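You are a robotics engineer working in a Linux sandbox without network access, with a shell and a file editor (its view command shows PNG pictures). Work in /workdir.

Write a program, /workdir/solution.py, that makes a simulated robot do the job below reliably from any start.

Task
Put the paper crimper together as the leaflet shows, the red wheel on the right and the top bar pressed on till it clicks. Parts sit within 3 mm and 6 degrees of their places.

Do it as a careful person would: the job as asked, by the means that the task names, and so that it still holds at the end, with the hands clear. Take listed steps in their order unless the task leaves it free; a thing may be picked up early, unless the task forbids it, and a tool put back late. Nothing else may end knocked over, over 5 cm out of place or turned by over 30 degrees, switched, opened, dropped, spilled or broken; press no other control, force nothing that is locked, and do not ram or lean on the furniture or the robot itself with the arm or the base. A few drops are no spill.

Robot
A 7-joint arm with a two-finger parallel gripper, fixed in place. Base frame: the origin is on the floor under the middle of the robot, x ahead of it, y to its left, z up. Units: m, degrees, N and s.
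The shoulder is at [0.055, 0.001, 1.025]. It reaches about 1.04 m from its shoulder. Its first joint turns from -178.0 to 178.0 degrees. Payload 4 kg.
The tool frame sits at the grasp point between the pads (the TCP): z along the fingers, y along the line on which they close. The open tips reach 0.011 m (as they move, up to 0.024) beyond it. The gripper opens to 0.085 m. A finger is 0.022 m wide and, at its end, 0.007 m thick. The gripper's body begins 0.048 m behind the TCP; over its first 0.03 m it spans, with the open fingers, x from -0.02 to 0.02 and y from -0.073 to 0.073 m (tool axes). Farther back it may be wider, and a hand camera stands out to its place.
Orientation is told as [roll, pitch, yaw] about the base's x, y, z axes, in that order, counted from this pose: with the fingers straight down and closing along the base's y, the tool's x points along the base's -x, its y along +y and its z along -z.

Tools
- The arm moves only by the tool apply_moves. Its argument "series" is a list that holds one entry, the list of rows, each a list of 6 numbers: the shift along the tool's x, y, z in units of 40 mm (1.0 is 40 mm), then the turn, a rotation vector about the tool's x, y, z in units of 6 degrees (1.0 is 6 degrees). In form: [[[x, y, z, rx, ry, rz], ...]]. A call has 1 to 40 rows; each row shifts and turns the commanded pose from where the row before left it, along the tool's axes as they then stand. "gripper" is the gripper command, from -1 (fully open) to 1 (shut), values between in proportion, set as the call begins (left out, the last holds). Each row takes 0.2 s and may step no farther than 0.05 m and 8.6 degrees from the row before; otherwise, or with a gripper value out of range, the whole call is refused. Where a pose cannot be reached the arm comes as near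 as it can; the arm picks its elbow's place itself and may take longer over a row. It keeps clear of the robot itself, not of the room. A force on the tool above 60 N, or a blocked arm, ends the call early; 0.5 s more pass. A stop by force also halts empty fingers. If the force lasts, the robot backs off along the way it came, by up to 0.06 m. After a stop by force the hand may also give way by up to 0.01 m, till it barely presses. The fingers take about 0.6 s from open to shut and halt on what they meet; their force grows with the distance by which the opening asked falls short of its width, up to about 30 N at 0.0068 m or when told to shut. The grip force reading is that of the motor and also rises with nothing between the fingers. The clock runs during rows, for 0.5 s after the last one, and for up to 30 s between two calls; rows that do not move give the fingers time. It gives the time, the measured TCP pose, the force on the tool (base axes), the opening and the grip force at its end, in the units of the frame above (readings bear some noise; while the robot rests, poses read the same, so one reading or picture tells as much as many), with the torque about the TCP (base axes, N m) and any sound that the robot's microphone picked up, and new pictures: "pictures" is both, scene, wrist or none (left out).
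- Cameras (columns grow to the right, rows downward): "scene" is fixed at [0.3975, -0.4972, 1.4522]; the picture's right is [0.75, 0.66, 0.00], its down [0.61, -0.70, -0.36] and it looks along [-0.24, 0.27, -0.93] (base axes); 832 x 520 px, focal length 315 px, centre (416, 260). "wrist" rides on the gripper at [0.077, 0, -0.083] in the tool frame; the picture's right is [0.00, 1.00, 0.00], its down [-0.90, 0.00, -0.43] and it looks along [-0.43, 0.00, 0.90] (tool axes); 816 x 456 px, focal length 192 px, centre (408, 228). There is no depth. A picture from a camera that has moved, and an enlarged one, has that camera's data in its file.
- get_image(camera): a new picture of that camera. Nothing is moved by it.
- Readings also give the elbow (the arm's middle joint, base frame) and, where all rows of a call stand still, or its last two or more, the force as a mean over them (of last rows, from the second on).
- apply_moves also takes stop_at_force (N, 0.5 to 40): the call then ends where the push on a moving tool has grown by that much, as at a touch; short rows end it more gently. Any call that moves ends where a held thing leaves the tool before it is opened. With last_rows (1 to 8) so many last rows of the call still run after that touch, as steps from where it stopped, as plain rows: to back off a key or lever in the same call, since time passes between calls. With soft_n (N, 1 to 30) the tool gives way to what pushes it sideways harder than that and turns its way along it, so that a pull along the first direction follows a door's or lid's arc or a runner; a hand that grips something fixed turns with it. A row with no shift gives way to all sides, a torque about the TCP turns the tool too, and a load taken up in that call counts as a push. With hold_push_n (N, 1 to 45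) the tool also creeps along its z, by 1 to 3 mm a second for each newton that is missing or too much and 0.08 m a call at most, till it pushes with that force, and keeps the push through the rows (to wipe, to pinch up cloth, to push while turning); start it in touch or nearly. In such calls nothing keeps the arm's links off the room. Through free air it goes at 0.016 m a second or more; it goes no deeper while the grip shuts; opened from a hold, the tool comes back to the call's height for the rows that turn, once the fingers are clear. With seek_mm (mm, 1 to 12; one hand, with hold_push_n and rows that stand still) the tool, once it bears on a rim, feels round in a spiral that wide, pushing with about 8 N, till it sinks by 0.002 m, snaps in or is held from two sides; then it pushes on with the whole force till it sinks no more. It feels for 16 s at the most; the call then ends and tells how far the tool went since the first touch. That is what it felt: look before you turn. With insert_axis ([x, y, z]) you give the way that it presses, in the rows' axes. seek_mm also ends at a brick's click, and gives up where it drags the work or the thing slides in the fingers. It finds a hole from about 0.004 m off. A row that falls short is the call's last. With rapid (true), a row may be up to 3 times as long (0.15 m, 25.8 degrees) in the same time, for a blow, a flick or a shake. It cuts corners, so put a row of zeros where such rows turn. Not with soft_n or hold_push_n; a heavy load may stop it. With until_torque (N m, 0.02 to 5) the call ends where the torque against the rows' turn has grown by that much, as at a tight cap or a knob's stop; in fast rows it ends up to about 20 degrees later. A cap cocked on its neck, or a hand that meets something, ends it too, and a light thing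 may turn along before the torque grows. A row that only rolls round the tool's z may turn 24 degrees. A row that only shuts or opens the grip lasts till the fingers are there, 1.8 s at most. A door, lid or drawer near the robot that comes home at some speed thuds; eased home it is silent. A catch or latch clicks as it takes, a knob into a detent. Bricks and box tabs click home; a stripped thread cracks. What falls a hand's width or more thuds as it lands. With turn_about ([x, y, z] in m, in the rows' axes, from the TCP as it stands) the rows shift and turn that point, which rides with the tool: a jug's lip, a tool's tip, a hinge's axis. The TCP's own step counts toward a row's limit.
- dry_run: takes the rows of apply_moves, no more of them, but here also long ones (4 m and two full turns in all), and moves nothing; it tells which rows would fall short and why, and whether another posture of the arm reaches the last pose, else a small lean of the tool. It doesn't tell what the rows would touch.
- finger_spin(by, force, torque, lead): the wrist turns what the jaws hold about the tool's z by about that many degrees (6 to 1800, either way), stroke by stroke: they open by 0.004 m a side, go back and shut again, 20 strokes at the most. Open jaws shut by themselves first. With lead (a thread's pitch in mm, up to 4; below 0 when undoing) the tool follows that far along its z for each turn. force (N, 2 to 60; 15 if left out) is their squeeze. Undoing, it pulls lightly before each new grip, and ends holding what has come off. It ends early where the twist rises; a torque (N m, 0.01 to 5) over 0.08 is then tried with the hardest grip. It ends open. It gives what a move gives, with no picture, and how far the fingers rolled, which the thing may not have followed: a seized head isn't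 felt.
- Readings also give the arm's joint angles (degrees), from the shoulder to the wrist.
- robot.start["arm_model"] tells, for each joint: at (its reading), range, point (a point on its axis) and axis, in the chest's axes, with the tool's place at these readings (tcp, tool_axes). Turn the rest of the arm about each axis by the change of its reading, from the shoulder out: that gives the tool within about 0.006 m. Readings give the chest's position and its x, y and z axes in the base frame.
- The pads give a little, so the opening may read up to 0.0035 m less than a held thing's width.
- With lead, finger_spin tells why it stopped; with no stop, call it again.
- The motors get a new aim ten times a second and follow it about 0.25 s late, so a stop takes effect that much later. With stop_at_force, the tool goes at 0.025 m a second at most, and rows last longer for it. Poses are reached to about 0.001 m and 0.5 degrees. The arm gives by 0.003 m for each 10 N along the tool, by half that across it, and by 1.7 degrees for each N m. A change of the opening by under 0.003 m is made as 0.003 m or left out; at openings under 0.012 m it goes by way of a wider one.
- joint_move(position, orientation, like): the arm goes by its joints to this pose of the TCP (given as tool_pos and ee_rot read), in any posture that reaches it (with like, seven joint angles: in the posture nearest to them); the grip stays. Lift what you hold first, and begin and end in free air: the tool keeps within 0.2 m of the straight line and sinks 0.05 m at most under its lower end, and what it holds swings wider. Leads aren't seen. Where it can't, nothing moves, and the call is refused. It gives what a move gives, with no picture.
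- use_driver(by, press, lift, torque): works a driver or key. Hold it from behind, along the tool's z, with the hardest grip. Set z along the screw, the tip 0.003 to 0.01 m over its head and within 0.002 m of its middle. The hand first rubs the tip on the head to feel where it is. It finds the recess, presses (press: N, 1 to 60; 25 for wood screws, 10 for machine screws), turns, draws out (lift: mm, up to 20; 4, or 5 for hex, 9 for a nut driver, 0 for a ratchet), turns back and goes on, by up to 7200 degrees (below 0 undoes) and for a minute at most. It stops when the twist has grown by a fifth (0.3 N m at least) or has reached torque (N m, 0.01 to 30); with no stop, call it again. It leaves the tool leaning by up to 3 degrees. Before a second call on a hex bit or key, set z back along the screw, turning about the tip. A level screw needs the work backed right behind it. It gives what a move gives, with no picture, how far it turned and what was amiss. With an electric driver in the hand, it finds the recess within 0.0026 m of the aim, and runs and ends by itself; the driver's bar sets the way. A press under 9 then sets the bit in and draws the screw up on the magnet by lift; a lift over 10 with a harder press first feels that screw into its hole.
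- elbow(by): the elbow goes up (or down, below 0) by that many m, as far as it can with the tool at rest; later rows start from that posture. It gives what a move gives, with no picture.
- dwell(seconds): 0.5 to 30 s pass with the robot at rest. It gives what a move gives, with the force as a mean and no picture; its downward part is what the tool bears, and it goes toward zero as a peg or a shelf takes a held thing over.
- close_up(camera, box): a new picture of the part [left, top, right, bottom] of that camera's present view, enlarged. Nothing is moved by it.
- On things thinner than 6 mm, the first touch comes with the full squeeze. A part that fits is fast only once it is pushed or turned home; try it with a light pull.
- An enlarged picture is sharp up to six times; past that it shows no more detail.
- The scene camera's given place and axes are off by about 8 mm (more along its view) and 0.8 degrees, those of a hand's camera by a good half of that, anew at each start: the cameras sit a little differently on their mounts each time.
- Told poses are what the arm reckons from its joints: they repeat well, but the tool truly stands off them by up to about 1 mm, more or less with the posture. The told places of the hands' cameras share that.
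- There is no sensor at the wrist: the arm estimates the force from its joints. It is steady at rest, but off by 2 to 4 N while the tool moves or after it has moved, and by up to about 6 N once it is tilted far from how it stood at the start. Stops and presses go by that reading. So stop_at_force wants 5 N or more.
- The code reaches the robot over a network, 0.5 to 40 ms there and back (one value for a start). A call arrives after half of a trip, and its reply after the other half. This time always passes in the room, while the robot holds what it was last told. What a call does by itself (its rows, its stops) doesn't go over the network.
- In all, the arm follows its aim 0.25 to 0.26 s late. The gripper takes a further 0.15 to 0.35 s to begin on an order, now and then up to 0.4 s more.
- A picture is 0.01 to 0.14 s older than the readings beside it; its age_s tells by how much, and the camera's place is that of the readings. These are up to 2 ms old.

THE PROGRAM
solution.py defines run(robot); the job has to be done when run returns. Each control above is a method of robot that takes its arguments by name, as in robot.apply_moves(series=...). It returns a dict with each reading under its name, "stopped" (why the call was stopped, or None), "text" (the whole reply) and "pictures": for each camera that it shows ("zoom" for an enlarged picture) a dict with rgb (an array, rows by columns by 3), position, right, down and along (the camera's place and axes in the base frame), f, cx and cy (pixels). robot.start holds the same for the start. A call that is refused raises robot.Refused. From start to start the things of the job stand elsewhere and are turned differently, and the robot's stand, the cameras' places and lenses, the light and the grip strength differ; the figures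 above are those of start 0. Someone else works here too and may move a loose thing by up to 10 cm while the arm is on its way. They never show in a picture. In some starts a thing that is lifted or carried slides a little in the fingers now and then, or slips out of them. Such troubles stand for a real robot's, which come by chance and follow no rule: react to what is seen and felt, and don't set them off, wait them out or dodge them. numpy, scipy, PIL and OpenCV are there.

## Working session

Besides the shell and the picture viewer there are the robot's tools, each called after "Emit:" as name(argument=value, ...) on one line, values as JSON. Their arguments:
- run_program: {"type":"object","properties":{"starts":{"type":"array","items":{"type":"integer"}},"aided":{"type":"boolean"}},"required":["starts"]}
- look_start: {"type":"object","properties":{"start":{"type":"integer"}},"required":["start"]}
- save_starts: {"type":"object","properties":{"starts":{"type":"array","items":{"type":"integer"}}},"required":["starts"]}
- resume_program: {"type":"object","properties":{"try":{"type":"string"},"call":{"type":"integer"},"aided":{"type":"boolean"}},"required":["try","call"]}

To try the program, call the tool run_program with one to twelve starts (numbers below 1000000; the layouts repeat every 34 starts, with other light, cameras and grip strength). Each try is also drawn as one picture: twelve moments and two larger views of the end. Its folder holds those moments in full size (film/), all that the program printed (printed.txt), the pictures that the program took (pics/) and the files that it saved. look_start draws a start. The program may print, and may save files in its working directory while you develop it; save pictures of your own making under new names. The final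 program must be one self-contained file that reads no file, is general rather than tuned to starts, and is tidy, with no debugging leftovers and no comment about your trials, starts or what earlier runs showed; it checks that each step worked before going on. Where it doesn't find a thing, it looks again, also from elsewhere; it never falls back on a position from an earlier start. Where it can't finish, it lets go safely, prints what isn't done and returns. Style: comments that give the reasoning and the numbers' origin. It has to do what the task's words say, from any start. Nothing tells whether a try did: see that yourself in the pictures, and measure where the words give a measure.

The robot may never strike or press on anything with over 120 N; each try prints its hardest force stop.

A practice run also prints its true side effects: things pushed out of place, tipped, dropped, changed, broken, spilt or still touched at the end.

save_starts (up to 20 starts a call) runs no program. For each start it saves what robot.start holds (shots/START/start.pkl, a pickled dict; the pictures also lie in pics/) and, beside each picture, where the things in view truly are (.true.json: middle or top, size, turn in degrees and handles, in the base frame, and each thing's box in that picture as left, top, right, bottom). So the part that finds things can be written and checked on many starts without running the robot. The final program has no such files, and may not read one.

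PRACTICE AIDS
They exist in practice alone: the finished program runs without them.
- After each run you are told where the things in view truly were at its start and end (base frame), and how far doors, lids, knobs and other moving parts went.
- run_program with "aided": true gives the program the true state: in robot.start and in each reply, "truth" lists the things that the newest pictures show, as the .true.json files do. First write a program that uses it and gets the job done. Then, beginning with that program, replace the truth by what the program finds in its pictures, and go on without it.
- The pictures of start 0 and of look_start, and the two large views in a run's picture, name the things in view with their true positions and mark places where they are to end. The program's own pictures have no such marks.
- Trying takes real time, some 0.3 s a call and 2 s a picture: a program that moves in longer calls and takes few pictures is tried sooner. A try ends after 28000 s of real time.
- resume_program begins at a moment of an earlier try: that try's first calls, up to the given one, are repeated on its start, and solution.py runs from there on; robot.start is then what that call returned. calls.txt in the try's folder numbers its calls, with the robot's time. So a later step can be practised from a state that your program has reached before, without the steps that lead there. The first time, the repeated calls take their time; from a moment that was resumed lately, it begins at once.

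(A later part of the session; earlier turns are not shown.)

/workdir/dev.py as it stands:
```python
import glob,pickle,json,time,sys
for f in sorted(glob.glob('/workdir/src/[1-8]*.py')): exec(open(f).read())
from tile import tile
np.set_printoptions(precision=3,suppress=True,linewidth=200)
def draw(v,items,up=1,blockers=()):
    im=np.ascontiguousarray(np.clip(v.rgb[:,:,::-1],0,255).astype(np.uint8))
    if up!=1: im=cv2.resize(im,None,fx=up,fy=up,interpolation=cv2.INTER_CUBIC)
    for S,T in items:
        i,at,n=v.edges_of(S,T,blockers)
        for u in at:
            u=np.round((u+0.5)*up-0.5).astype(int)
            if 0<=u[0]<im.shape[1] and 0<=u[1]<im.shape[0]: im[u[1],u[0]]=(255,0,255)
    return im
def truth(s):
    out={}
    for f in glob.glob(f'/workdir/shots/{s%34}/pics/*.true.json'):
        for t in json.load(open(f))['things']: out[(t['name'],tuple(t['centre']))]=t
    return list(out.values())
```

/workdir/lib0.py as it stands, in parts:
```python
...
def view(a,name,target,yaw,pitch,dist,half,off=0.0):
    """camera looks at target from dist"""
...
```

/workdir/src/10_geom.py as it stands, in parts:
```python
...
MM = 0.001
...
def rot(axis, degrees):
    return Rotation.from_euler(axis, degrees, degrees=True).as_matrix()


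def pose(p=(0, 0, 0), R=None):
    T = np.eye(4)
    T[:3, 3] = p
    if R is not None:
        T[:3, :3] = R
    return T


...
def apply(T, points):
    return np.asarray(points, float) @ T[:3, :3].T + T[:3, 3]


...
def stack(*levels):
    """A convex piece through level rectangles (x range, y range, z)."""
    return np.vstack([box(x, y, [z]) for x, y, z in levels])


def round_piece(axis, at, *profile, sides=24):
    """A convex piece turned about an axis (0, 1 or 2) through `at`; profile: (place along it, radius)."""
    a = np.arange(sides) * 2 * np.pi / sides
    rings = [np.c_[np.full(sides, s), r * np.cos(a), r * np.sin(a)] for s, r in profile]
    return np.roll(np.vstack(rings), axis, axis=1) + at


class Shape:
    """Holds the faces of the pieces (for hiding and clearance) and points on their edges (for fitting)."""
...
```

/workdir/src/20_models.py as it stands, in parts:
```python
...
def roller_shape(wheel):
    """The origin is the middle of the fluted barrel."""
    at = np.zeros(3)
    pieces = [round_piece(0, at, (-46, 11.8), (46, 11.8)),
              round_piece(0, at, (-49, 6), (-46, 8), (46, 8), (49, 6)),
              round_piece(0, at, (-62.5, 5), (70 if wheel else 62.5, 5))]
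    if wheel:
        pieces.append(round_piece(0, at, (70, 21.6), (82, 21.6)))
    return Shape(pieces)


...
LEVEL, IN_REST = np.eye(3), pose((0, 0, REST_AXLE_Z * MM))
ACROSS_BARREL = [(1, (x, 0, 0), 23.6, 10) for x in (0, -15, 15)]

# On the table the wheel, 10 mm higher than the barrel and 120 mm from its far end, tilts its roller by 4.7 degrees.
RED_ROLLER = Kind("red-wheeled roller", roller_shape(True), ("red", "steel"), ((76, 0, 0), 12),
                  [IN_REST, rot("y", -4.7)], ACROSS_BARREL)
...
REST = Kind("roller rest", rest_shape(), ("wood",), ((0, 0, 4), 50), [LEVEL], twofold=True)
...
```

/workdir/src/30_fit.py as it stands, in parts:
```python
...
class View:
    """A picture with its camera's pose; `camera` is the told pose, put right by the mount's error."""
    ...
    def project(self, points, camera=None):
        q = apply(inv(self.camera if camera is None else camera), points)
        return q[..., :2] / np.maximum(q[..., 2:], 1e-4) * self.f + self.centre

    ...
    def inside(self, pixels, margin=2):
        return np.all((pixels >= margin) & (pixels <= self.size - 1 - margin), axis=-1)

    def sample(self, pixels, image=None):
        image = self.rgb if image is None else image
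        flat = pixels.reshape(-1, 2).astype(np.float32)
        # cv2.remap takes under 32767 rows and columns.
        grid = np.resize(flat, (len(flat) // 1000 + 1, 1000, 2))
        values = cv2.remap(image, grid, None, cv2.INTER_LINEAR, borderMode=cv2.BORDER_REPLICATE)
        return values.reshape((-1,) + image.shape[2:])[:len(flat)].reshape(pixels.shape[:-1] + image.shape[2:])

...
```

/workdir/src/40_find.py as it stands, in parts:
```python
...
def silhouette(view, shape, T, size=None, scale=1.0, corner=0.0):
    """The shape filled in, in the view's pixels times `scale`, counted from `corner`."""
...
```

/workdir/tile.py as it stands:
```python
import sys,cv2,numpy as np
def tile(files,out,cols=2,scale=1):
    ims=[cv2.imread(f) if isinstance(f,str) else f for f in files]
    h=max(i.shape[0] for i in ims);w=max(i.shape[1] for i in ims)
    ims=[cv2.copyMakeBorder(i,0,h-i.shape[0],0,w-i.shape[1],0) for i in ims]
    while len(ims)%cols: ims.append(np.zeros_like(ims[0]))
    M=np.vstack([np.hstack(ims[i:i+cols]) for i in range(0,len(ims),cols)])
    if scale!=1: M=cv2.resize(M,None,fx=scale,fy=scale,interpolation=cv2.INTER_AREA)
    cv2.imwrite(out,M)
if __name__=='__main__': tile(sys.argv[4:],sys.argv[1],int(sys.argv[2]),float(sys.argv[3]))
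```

```bash
cd /workdir; export OMP_NUM_THREADS=1; ls runs/006_start3/*.pkl | grep -v '_[sw].pkl' | xargs -n1 basename | tr '\n' ' '; python tile.py v/m.png 2 1 $(ls runs/006_start3/r[0-9].png)
```

```text
b0.pkl b1.pkl b2.pkl f0.pkl f1.pkl f2.pkl f3.pkl f4.pkl f5.pkl f6.pkl f7.pkl p0.pkl p1.pkl p2.pkl r0.pkl r1.pkl r2.pkl t0.pkl t1.pkl 
```

View /workdir/v/m.png

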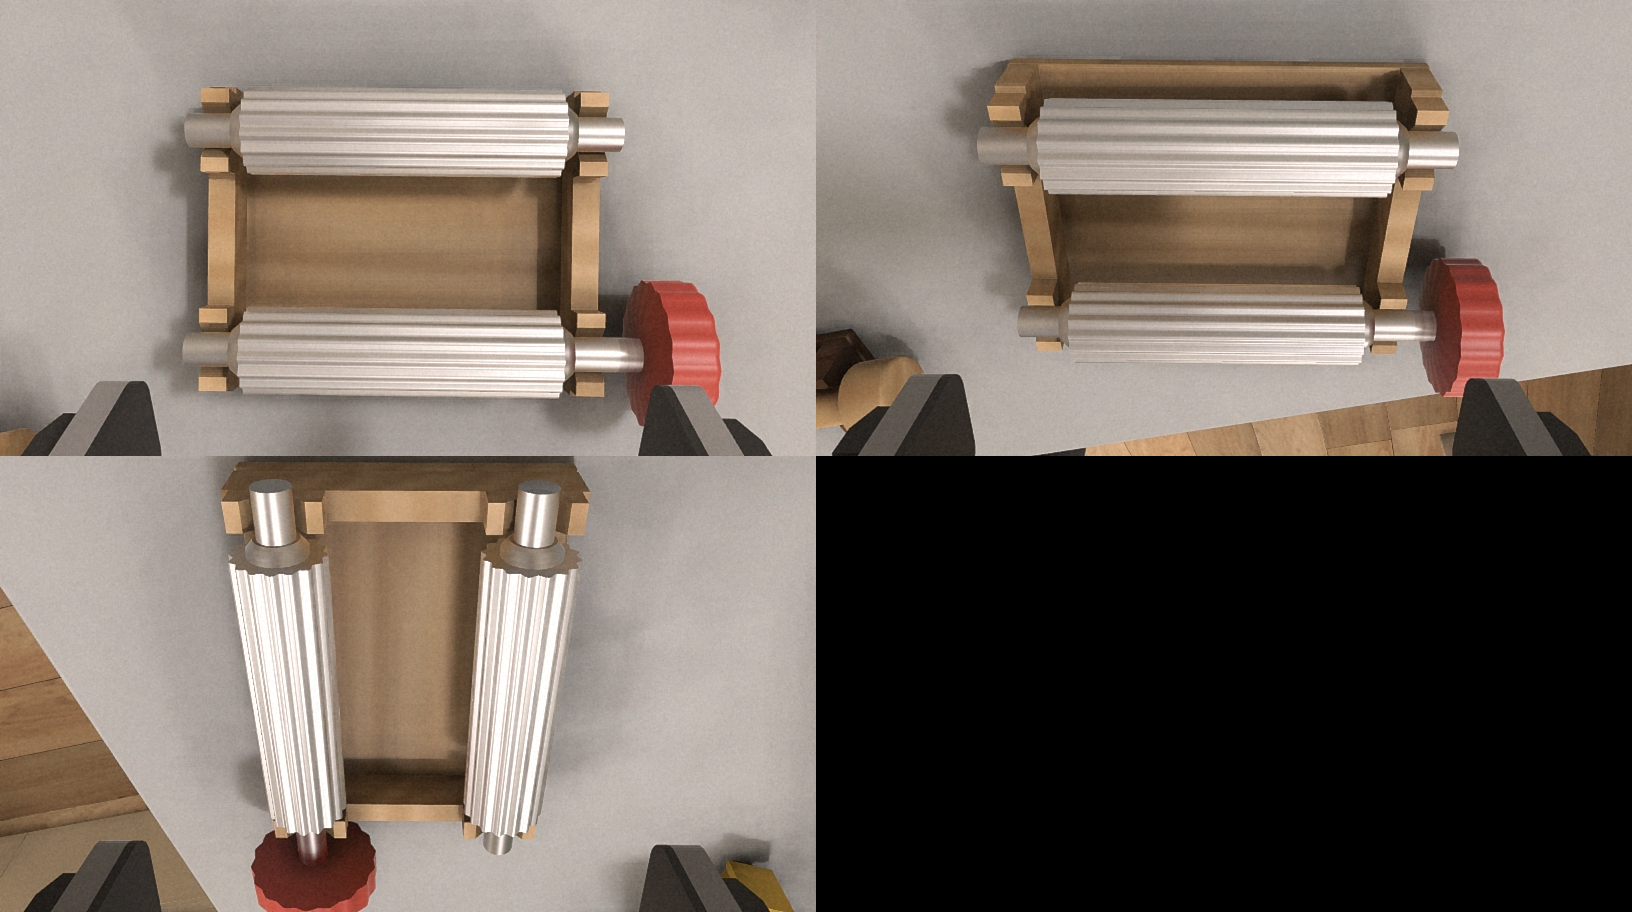

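```bash
cd /workdir; export OMP_NUM_THREADS=1
cat > meas3.py <<'E'
exec(open('dimfit.py').read())
exec(open('src/20_models.py').read())
m=pickle.load(open('x2.pkl','rb'))[:6]
exec(open('meas2.py').read().split('def block')[0].split('\n',2)[2])
def rol(d,sp):
    p=[x/MM for x in REST.shape.pieces]
    for t in(-1,1):
        at=np.array((d['o1' if t<0 else 'o2'],t*32,27))
        p+=[round_piece(0,at,(-d['L'],d['R']),(d['L'],d['R'])),round_piece(0,at,(-d['c'],d['r1']),(-d['L'],d['r0']),(d['L'],d['r0']),(d['c'],d['r1'])),round_piece(0,at,(-d['a'],d['ra']),(d['w0'] if t<0 else d['a'],d['ra']))]
        if t<0: p.append(round_piece(0,at,(d['w0'],d['W']),(d['w1'],d['W'])))
    return Shape(p,spacing=sp)
t=[t for t in __import__('json').load(open('shots/3/pics/000_scene.true.json'))['things'] if 'roller' in t['name']];print(t)
E
ls shots/3/pics; python meas3.py; tail -5 meas2.py
```

```text
000_scene.json
000_scene.png
000_scene.true.json
000_wrist.json
000_wrist.png
000_wrist.true.json
[{'name': 'red-wheeled roller', 'centre': [0.316, 0.335, 0.767], 'size': [0.044, 0.044, 0.147], 'yaw': 136.0, 'tilt': 90, 'foot_top_z': [0.745, 0.789], 'box': [242, 233, 306, 260]}, {'name': 'plain fluted roller', 'centre': [0.322, 0.4, 0.767], 'size': [0.024, 0.024, 0.125], 'yaw': 118.0, 'tilt': 90, 'foot_top_z': [0.755, 0.779], 'box': [239, 229, 290, 247]}, {'name': 'roller rest', 'centre': [0.314, 0.369, 0.754], 'size': [0.12, 0.092, 0.028], 'yaw': -14.0, 'tilt': 0, 'foot_top_z': [0.74, 0.768], 'box': [240, 230, 297, 269]}]
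    p.append(round_piece(0,(d['ox'],-d['c'],27),(d['W0'],d['Rw']),(d['W1'],d['Rw'])))
    return Shape(p,spacing=sp)
ims+=go(rest,dict(x0=52,x1=60,Y=46,b=5,w=22,c=32,s0=5.4,s1=12.5,s2=8,h0=25,h=28,ox=0,L=47.5,R=12,L2=49.6,r2=6,r1=8,La=62.5,ra=5,W0=70,W1=84.5,Rw=21.7),
   ['x0','Y','b','w','c','s0','s1','s2','h0','h','ox','L','R','L2','r2','r1','La','ra','W0','W1','Rw'],['r0','r1','r2'],[.3135,.369,.739,-14])
tile(ims,'v/b.png',2)
```

```bash
cd /workdir; export OMP_NUM_THREADS=1
sed -i '$d' meas3.py; cat >> meas3.py <<'E'
ims=go(rol,dict(o1=0,o2=0,L=47,R=11.6,c=49.5,r1=6,r0=8,a=62.5,ra=5,w0=70,w1=83,W=21.5),['o1','o2','L','R','c','r1','r0','a','ra','w0','w1','W'],['r0','r1','r2'],[.3135,.369,.739,-14],zs=.0003)
tile(ims,'v/m.png',2)
E
python meas3.py
```

```text
agree [0.53, 0.53, 0.53] rms [0.54, 0.51, 0.48]
agree [0.65, 0.67, 0.58] rms [0.42, 0.41, 0.43]
{'o1': 0.19, 'o2': 0.24, 'L': 46.82, 'R': 11.37, 'c': 49.58, 'r1': 6.07, 'r0': 7.96, 'a': 62.78, 'ra': 4.99, 'w0': 71.22, 'w1': 83.47, 'W': 21.59} [312.452 369.297 738.776] -14.006947654073414
```

View /workdir/v/m.png

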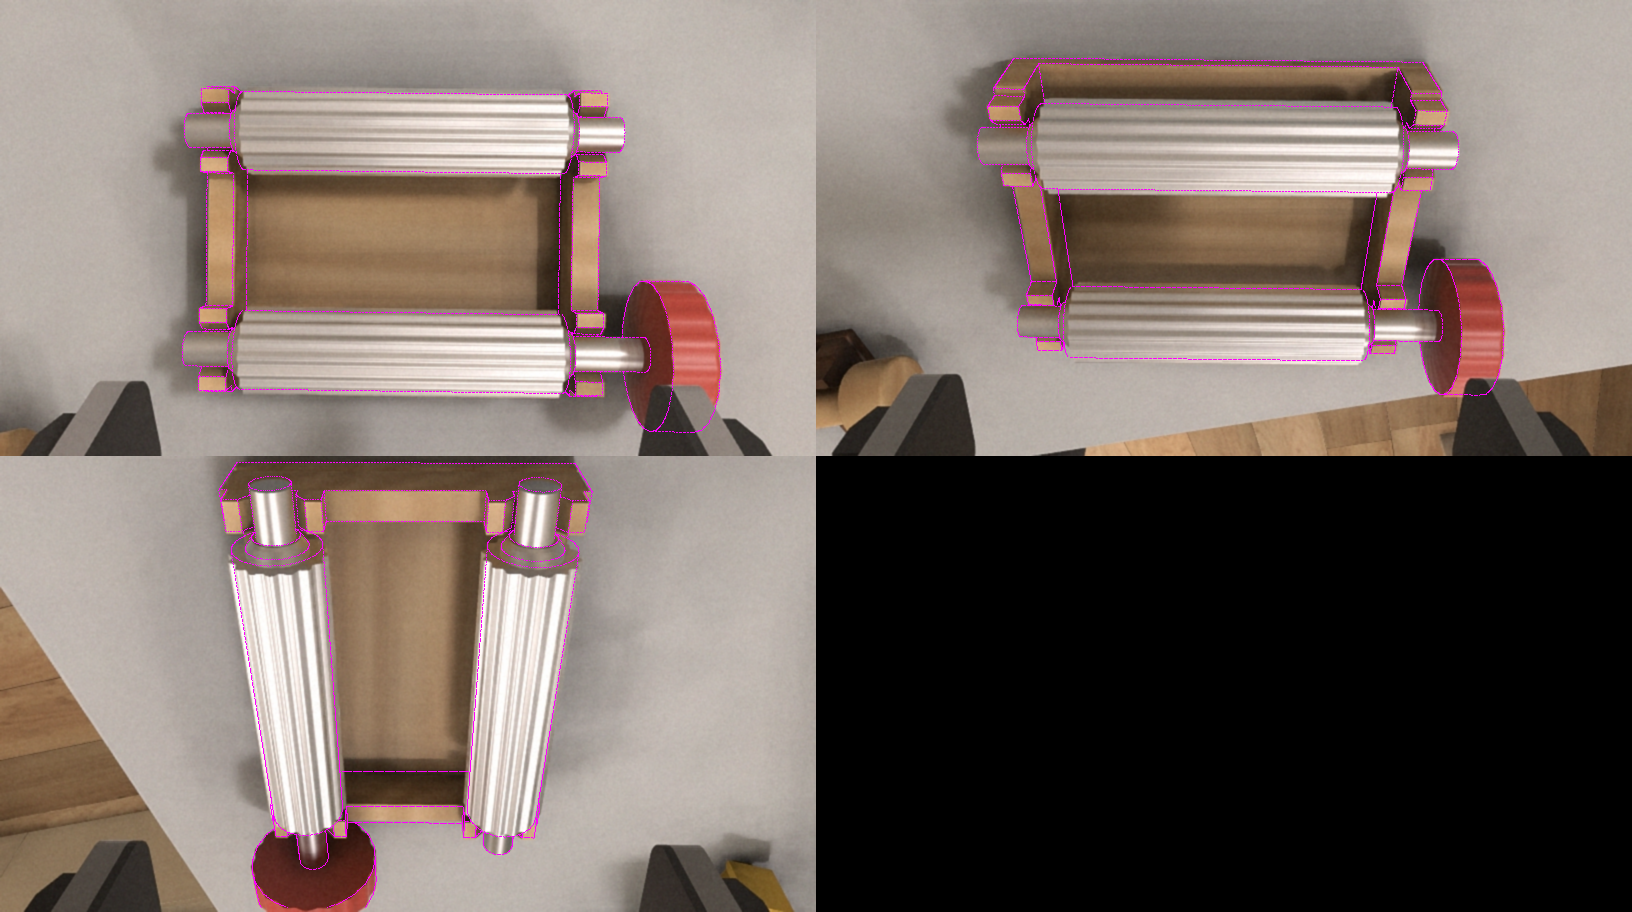

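```bash
cd /workdir; export OMP_NUM_THREADS=1
sed -i "s/(d\['w0'\],d\['W'\]),(d\['w1'\],d\['W'\])/(d['w0'],d['Wi']),(d['v0'],d['W']),(d['v1'],d['W']),(d['w1'],d['Wi'])/" meas3.py
sed -i "s/^ims=go.*/ims=go(rol,dict(o1=0,o2=0,L=45.2,R=11.9,c=49.3,r1=6,r0=8.5,a=62.5,ra=5,w0=69.4,w1=84.5,W=21.6,Wi=19.8,v0=71,v1=83),['o1','o2','L','R','c','r1','r0','a','ra','w0','w1','W','Wi','v0','v1'],['r0','r1','r2'],[.3125,.3693,.7388,-14],reaches=(1,1,.6,.5,.4,.4,.4),zs=.0003)/" meas3.py
python meas3.py; python - <<'E'
import cv2,numpy as np
from tile import tile
m=cv2.imread('v/m.png')
tile([cv2.resize(m[y:y+190,x:x+260],None,fx=3,fy=3,interpolation=cv2.INTER_NEAREST) for x,y in((500,250),(180,465),(1310,230),(180,720))],'v/m2.png',2)
E
```

```text
agree [0.54, 0.56, 0.49] rms [0.49, 0.51, 0.59]
agree [0.64, 0.61, 0.64] rms [0.52, 0.49, 0.47]
{'o1': 0.07, 'o2': 0.06, 'L': 45.28, 'R': 11.62, 'c': 49.51, 'r1': 5.99, 'r0': 8.18, 'a': 62.67, 'ra': 4.99, 'w0': 69.07, 'w1': 84.06, 'W': 21.64, 'Wi': 19.87, 'v0': 71.04, 'v1': 83.27} [312.876 369.165 738.782] -14.040255006693286
```

View /workdir/v/m2.png

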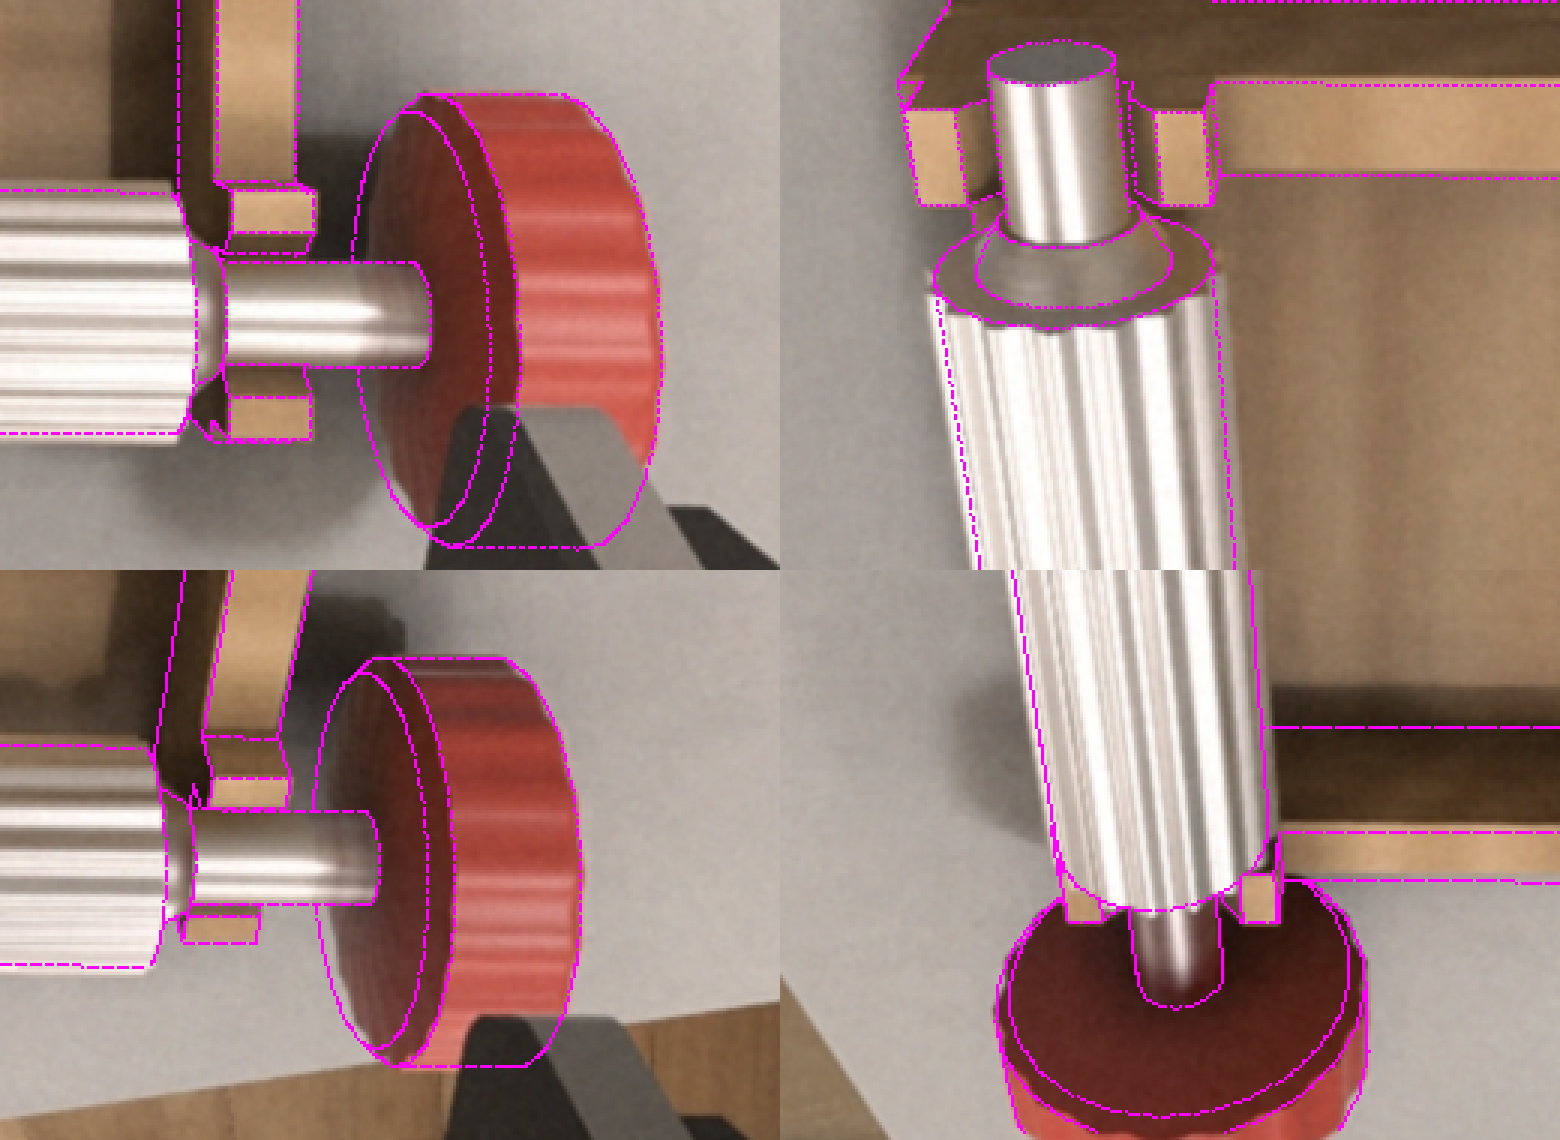

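```bash
cd /workdir; export OMP_NUM_THREADS=1
python - <<'E'
s=open('src/20_models.py').read()
s=s.replace('''(-46, 11.8), (46, 11.8)),
              round_piece(0, at, (-49, 6), (-46, 8), (46, 8), (49, 6)),''','''(-45.3, 12.1), (45.3, 12.1)),
              round_piece(0, at, (-49.5, 5.5), (-45.3, 8.2), (45.3, 8.2), (49.5, 5.5)),''').replace("(70 if wheel else 62.5, 5)","(70.5 if wheel else 62.5, 5)").replace("(70, 21.6), (82, 21.6)","(70.5, 21.6), (83.5, 21.6)").replace("23.6, 10","24, 10").replace("((76, 0, 0), 12)","((77, 0, 0), 12)")
open('src/20_models.py','w').write(s)
E
cat > t6.py <<'E'
exec(open('dev.py').read())
cal=pickle.load(open('cal.pkl','rb'))
def boundary(view, frame, bearing, start, span):
    along, out = np.arange(*span, 0.004), np.arange(start, 0.6, 0.002)
    grid = np.stack([*np.meshgrid(out, along, indexing="ij"), np.zeros((len(out), len(along)))], -1)
    fingers = cv2.dilate(silhouette(view, *view.fingers[0]), np.ones((15, 15), np.uint8))
    turns = [frame @ pose(R=rot("z", bearing + a)) for a in np.arange(-12, 12.1, 0.75)]
    steps = []
    for T in turns:
        at = view.project(apply(T, grid))
        shade = np.log(view.sample(at) + 5)
        shows = view.inside(at) & (view.sample(at, fingers) == 0)
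        step = np.where(shows[3:] & shows[:-3], np.linalg.norm(shade[3:] - shade[:-3], axis=2), np.inf)
        count = np.isfinite(step).sum(1)
        steps.append(np.where(count > 0.5*len(along), np.sort(step, axis=1)[np.arange(len(step)), count // 3], 0))
    steps = np.array(steps)
    best = steps.max(0)
    i = np.flatnonzero(best > 0.1)
    if not len(i): return 'none',round(best.max(),2)
    j = i[0] + best[i[0]:i[0] + 5].argmax()
    return round(out[j]*1000+3), float(-12+.75*steps[:, j].argmax()), float(round(best[j],2)), float(round(best[:max(1,i[0]-3)].max(),2))
for s in range(12):
    d=pickle.load(open(f'runs/010_start{s}/data.pkl','rb'));m,TF=cal[s]
    v=View(d['wide0'][0],m,*d['wide0'][1:]);t=time.time()
    print(s,*[boundary(v,TF,*a) for a in ((90,0.044,(-.17,.17)),(-90,.09,(-.2,.2)),(0,.09,(-.17,.05)),(180,.09,(-.05,.17)))],round(time.time()-t,1))
E
python t6.py
```

```text
0 (47, 10.5, 0.10000000149011612, 0.10000000149011612) (199, 0.0, 0.7900000214576721, 0.07000000029802322) (249, -1.5, 0.10999999940395355, 0.03999999910593033) (437, -12.0, 0.10999999940395355, 0.05000000074505806) 0.3
1 (69, 0.0, 0.4099999964237213, 0.07999999821186066) (199, 0.0, 1.0299999713897705, 0.019999999552965164) (441, 6.75, 0.2800000011920929, 0.09000000357627869) (445, -11.25, 0.11999999731779099, 0.07000000029802322) 0.3
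2 (47, 11.25, 0.11999999731779099, 0.11999999731779099) (199, 0.0, 0.6399999856948853, 0.029999999329447746) (447, 0.0, 0.36000001430511475, 0.07000000029802322) (443, -12.0, 0.11999999731779099, 0.05000000074505806) 0.3
3 (47, -7.5, 0.11999999731779099, 0.11999999731779099) (199, 0.0, 0.6100000143051147, 0.03999999910593033) ('none', np.float32(0.05)) (447, -0.75, 0.11999999731779099, 0.07000000029802322) 0.3
4 (69, -3.0, 0.4399999976158142, 0.05000000074505806) (199, 0.0, 0.699999988079071, 0.07000000029802322) (447, 0.0, 0.3799999952316284, 0.07999999821186066) (105, -3.75, 0.1599999964237213, 0.07999999821186066) 0.2
5 (57, -1.5, 0.5, 0.09000000357627869) (199, 0.0, 0.5299999713897705, 0.07999999821186066) (443, 6.75, 0.25, 0.07000000029802322) (441, -12.0, 0.10000000149011612, 0.07999999821186066) 0.2
6 (77, 0.75, 0.47999998927116394, 0.05999999865889549) (199, 0.0, 0.8100000023841858, 0.05999999865889549) (449, -0.75, 0.3199999928474426, 0.07999999821186066) (101, 12.0, 0.1899999976158142, 0.1599999964237213) 0.3
7 (73, 0.0, 0.5099999904632568, 0.09000000357627869) (199, 0.0, 0.5400000214576721, 0.029999999329447746) (443, 6.75, 0.20999999344348907, 0.07999999821186066) (457, -10.5, 0.12999999523162842, 0.09000000357627869) 0.2
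8 (59, -2.25, 0.3700000047683716, 0.07999999821186066) (199, 0.0, 1.100000023841858, 0.029999999329447746) (109, 6.0, 0.10999999940395355, 0.03999999910593033) (437, -12.0, 0.10000000149011612, 0.05000000074505806) 0.3
9 (59, -3.0, 0.2800000011920929, 0.07999999821186066) (199, 0.0, 0.8100000023841858, 0.03999999910593033) (447, 0.0, 0.38999998569488525, 0.07999999821186066) (451, -12.0, 0.10999999940395355, 0.07000000029802322) 0.3
10 (59, -1.5, 0.5299999713897705, 0.09000000357627869) (199, 0.0, 0.6899999976158142, 0.03999999910593033) (447, 0.0, 0.3700000047683716, 0.07000000029802322) (443, -11.25, 0.23999999463558197, 0.05999999865889549) 0.3
11 (63, 0.75, 0.4399999976158142, 0.07999999821186066) (199, 0.0, 0.3199999928474426, 0.03999999910593033) (447, 0.75, 0.27000001072883606, 0.07000000029802322) (439, -12.0, 0.18000000715255737, 0.07000000029802322) 0.3
```

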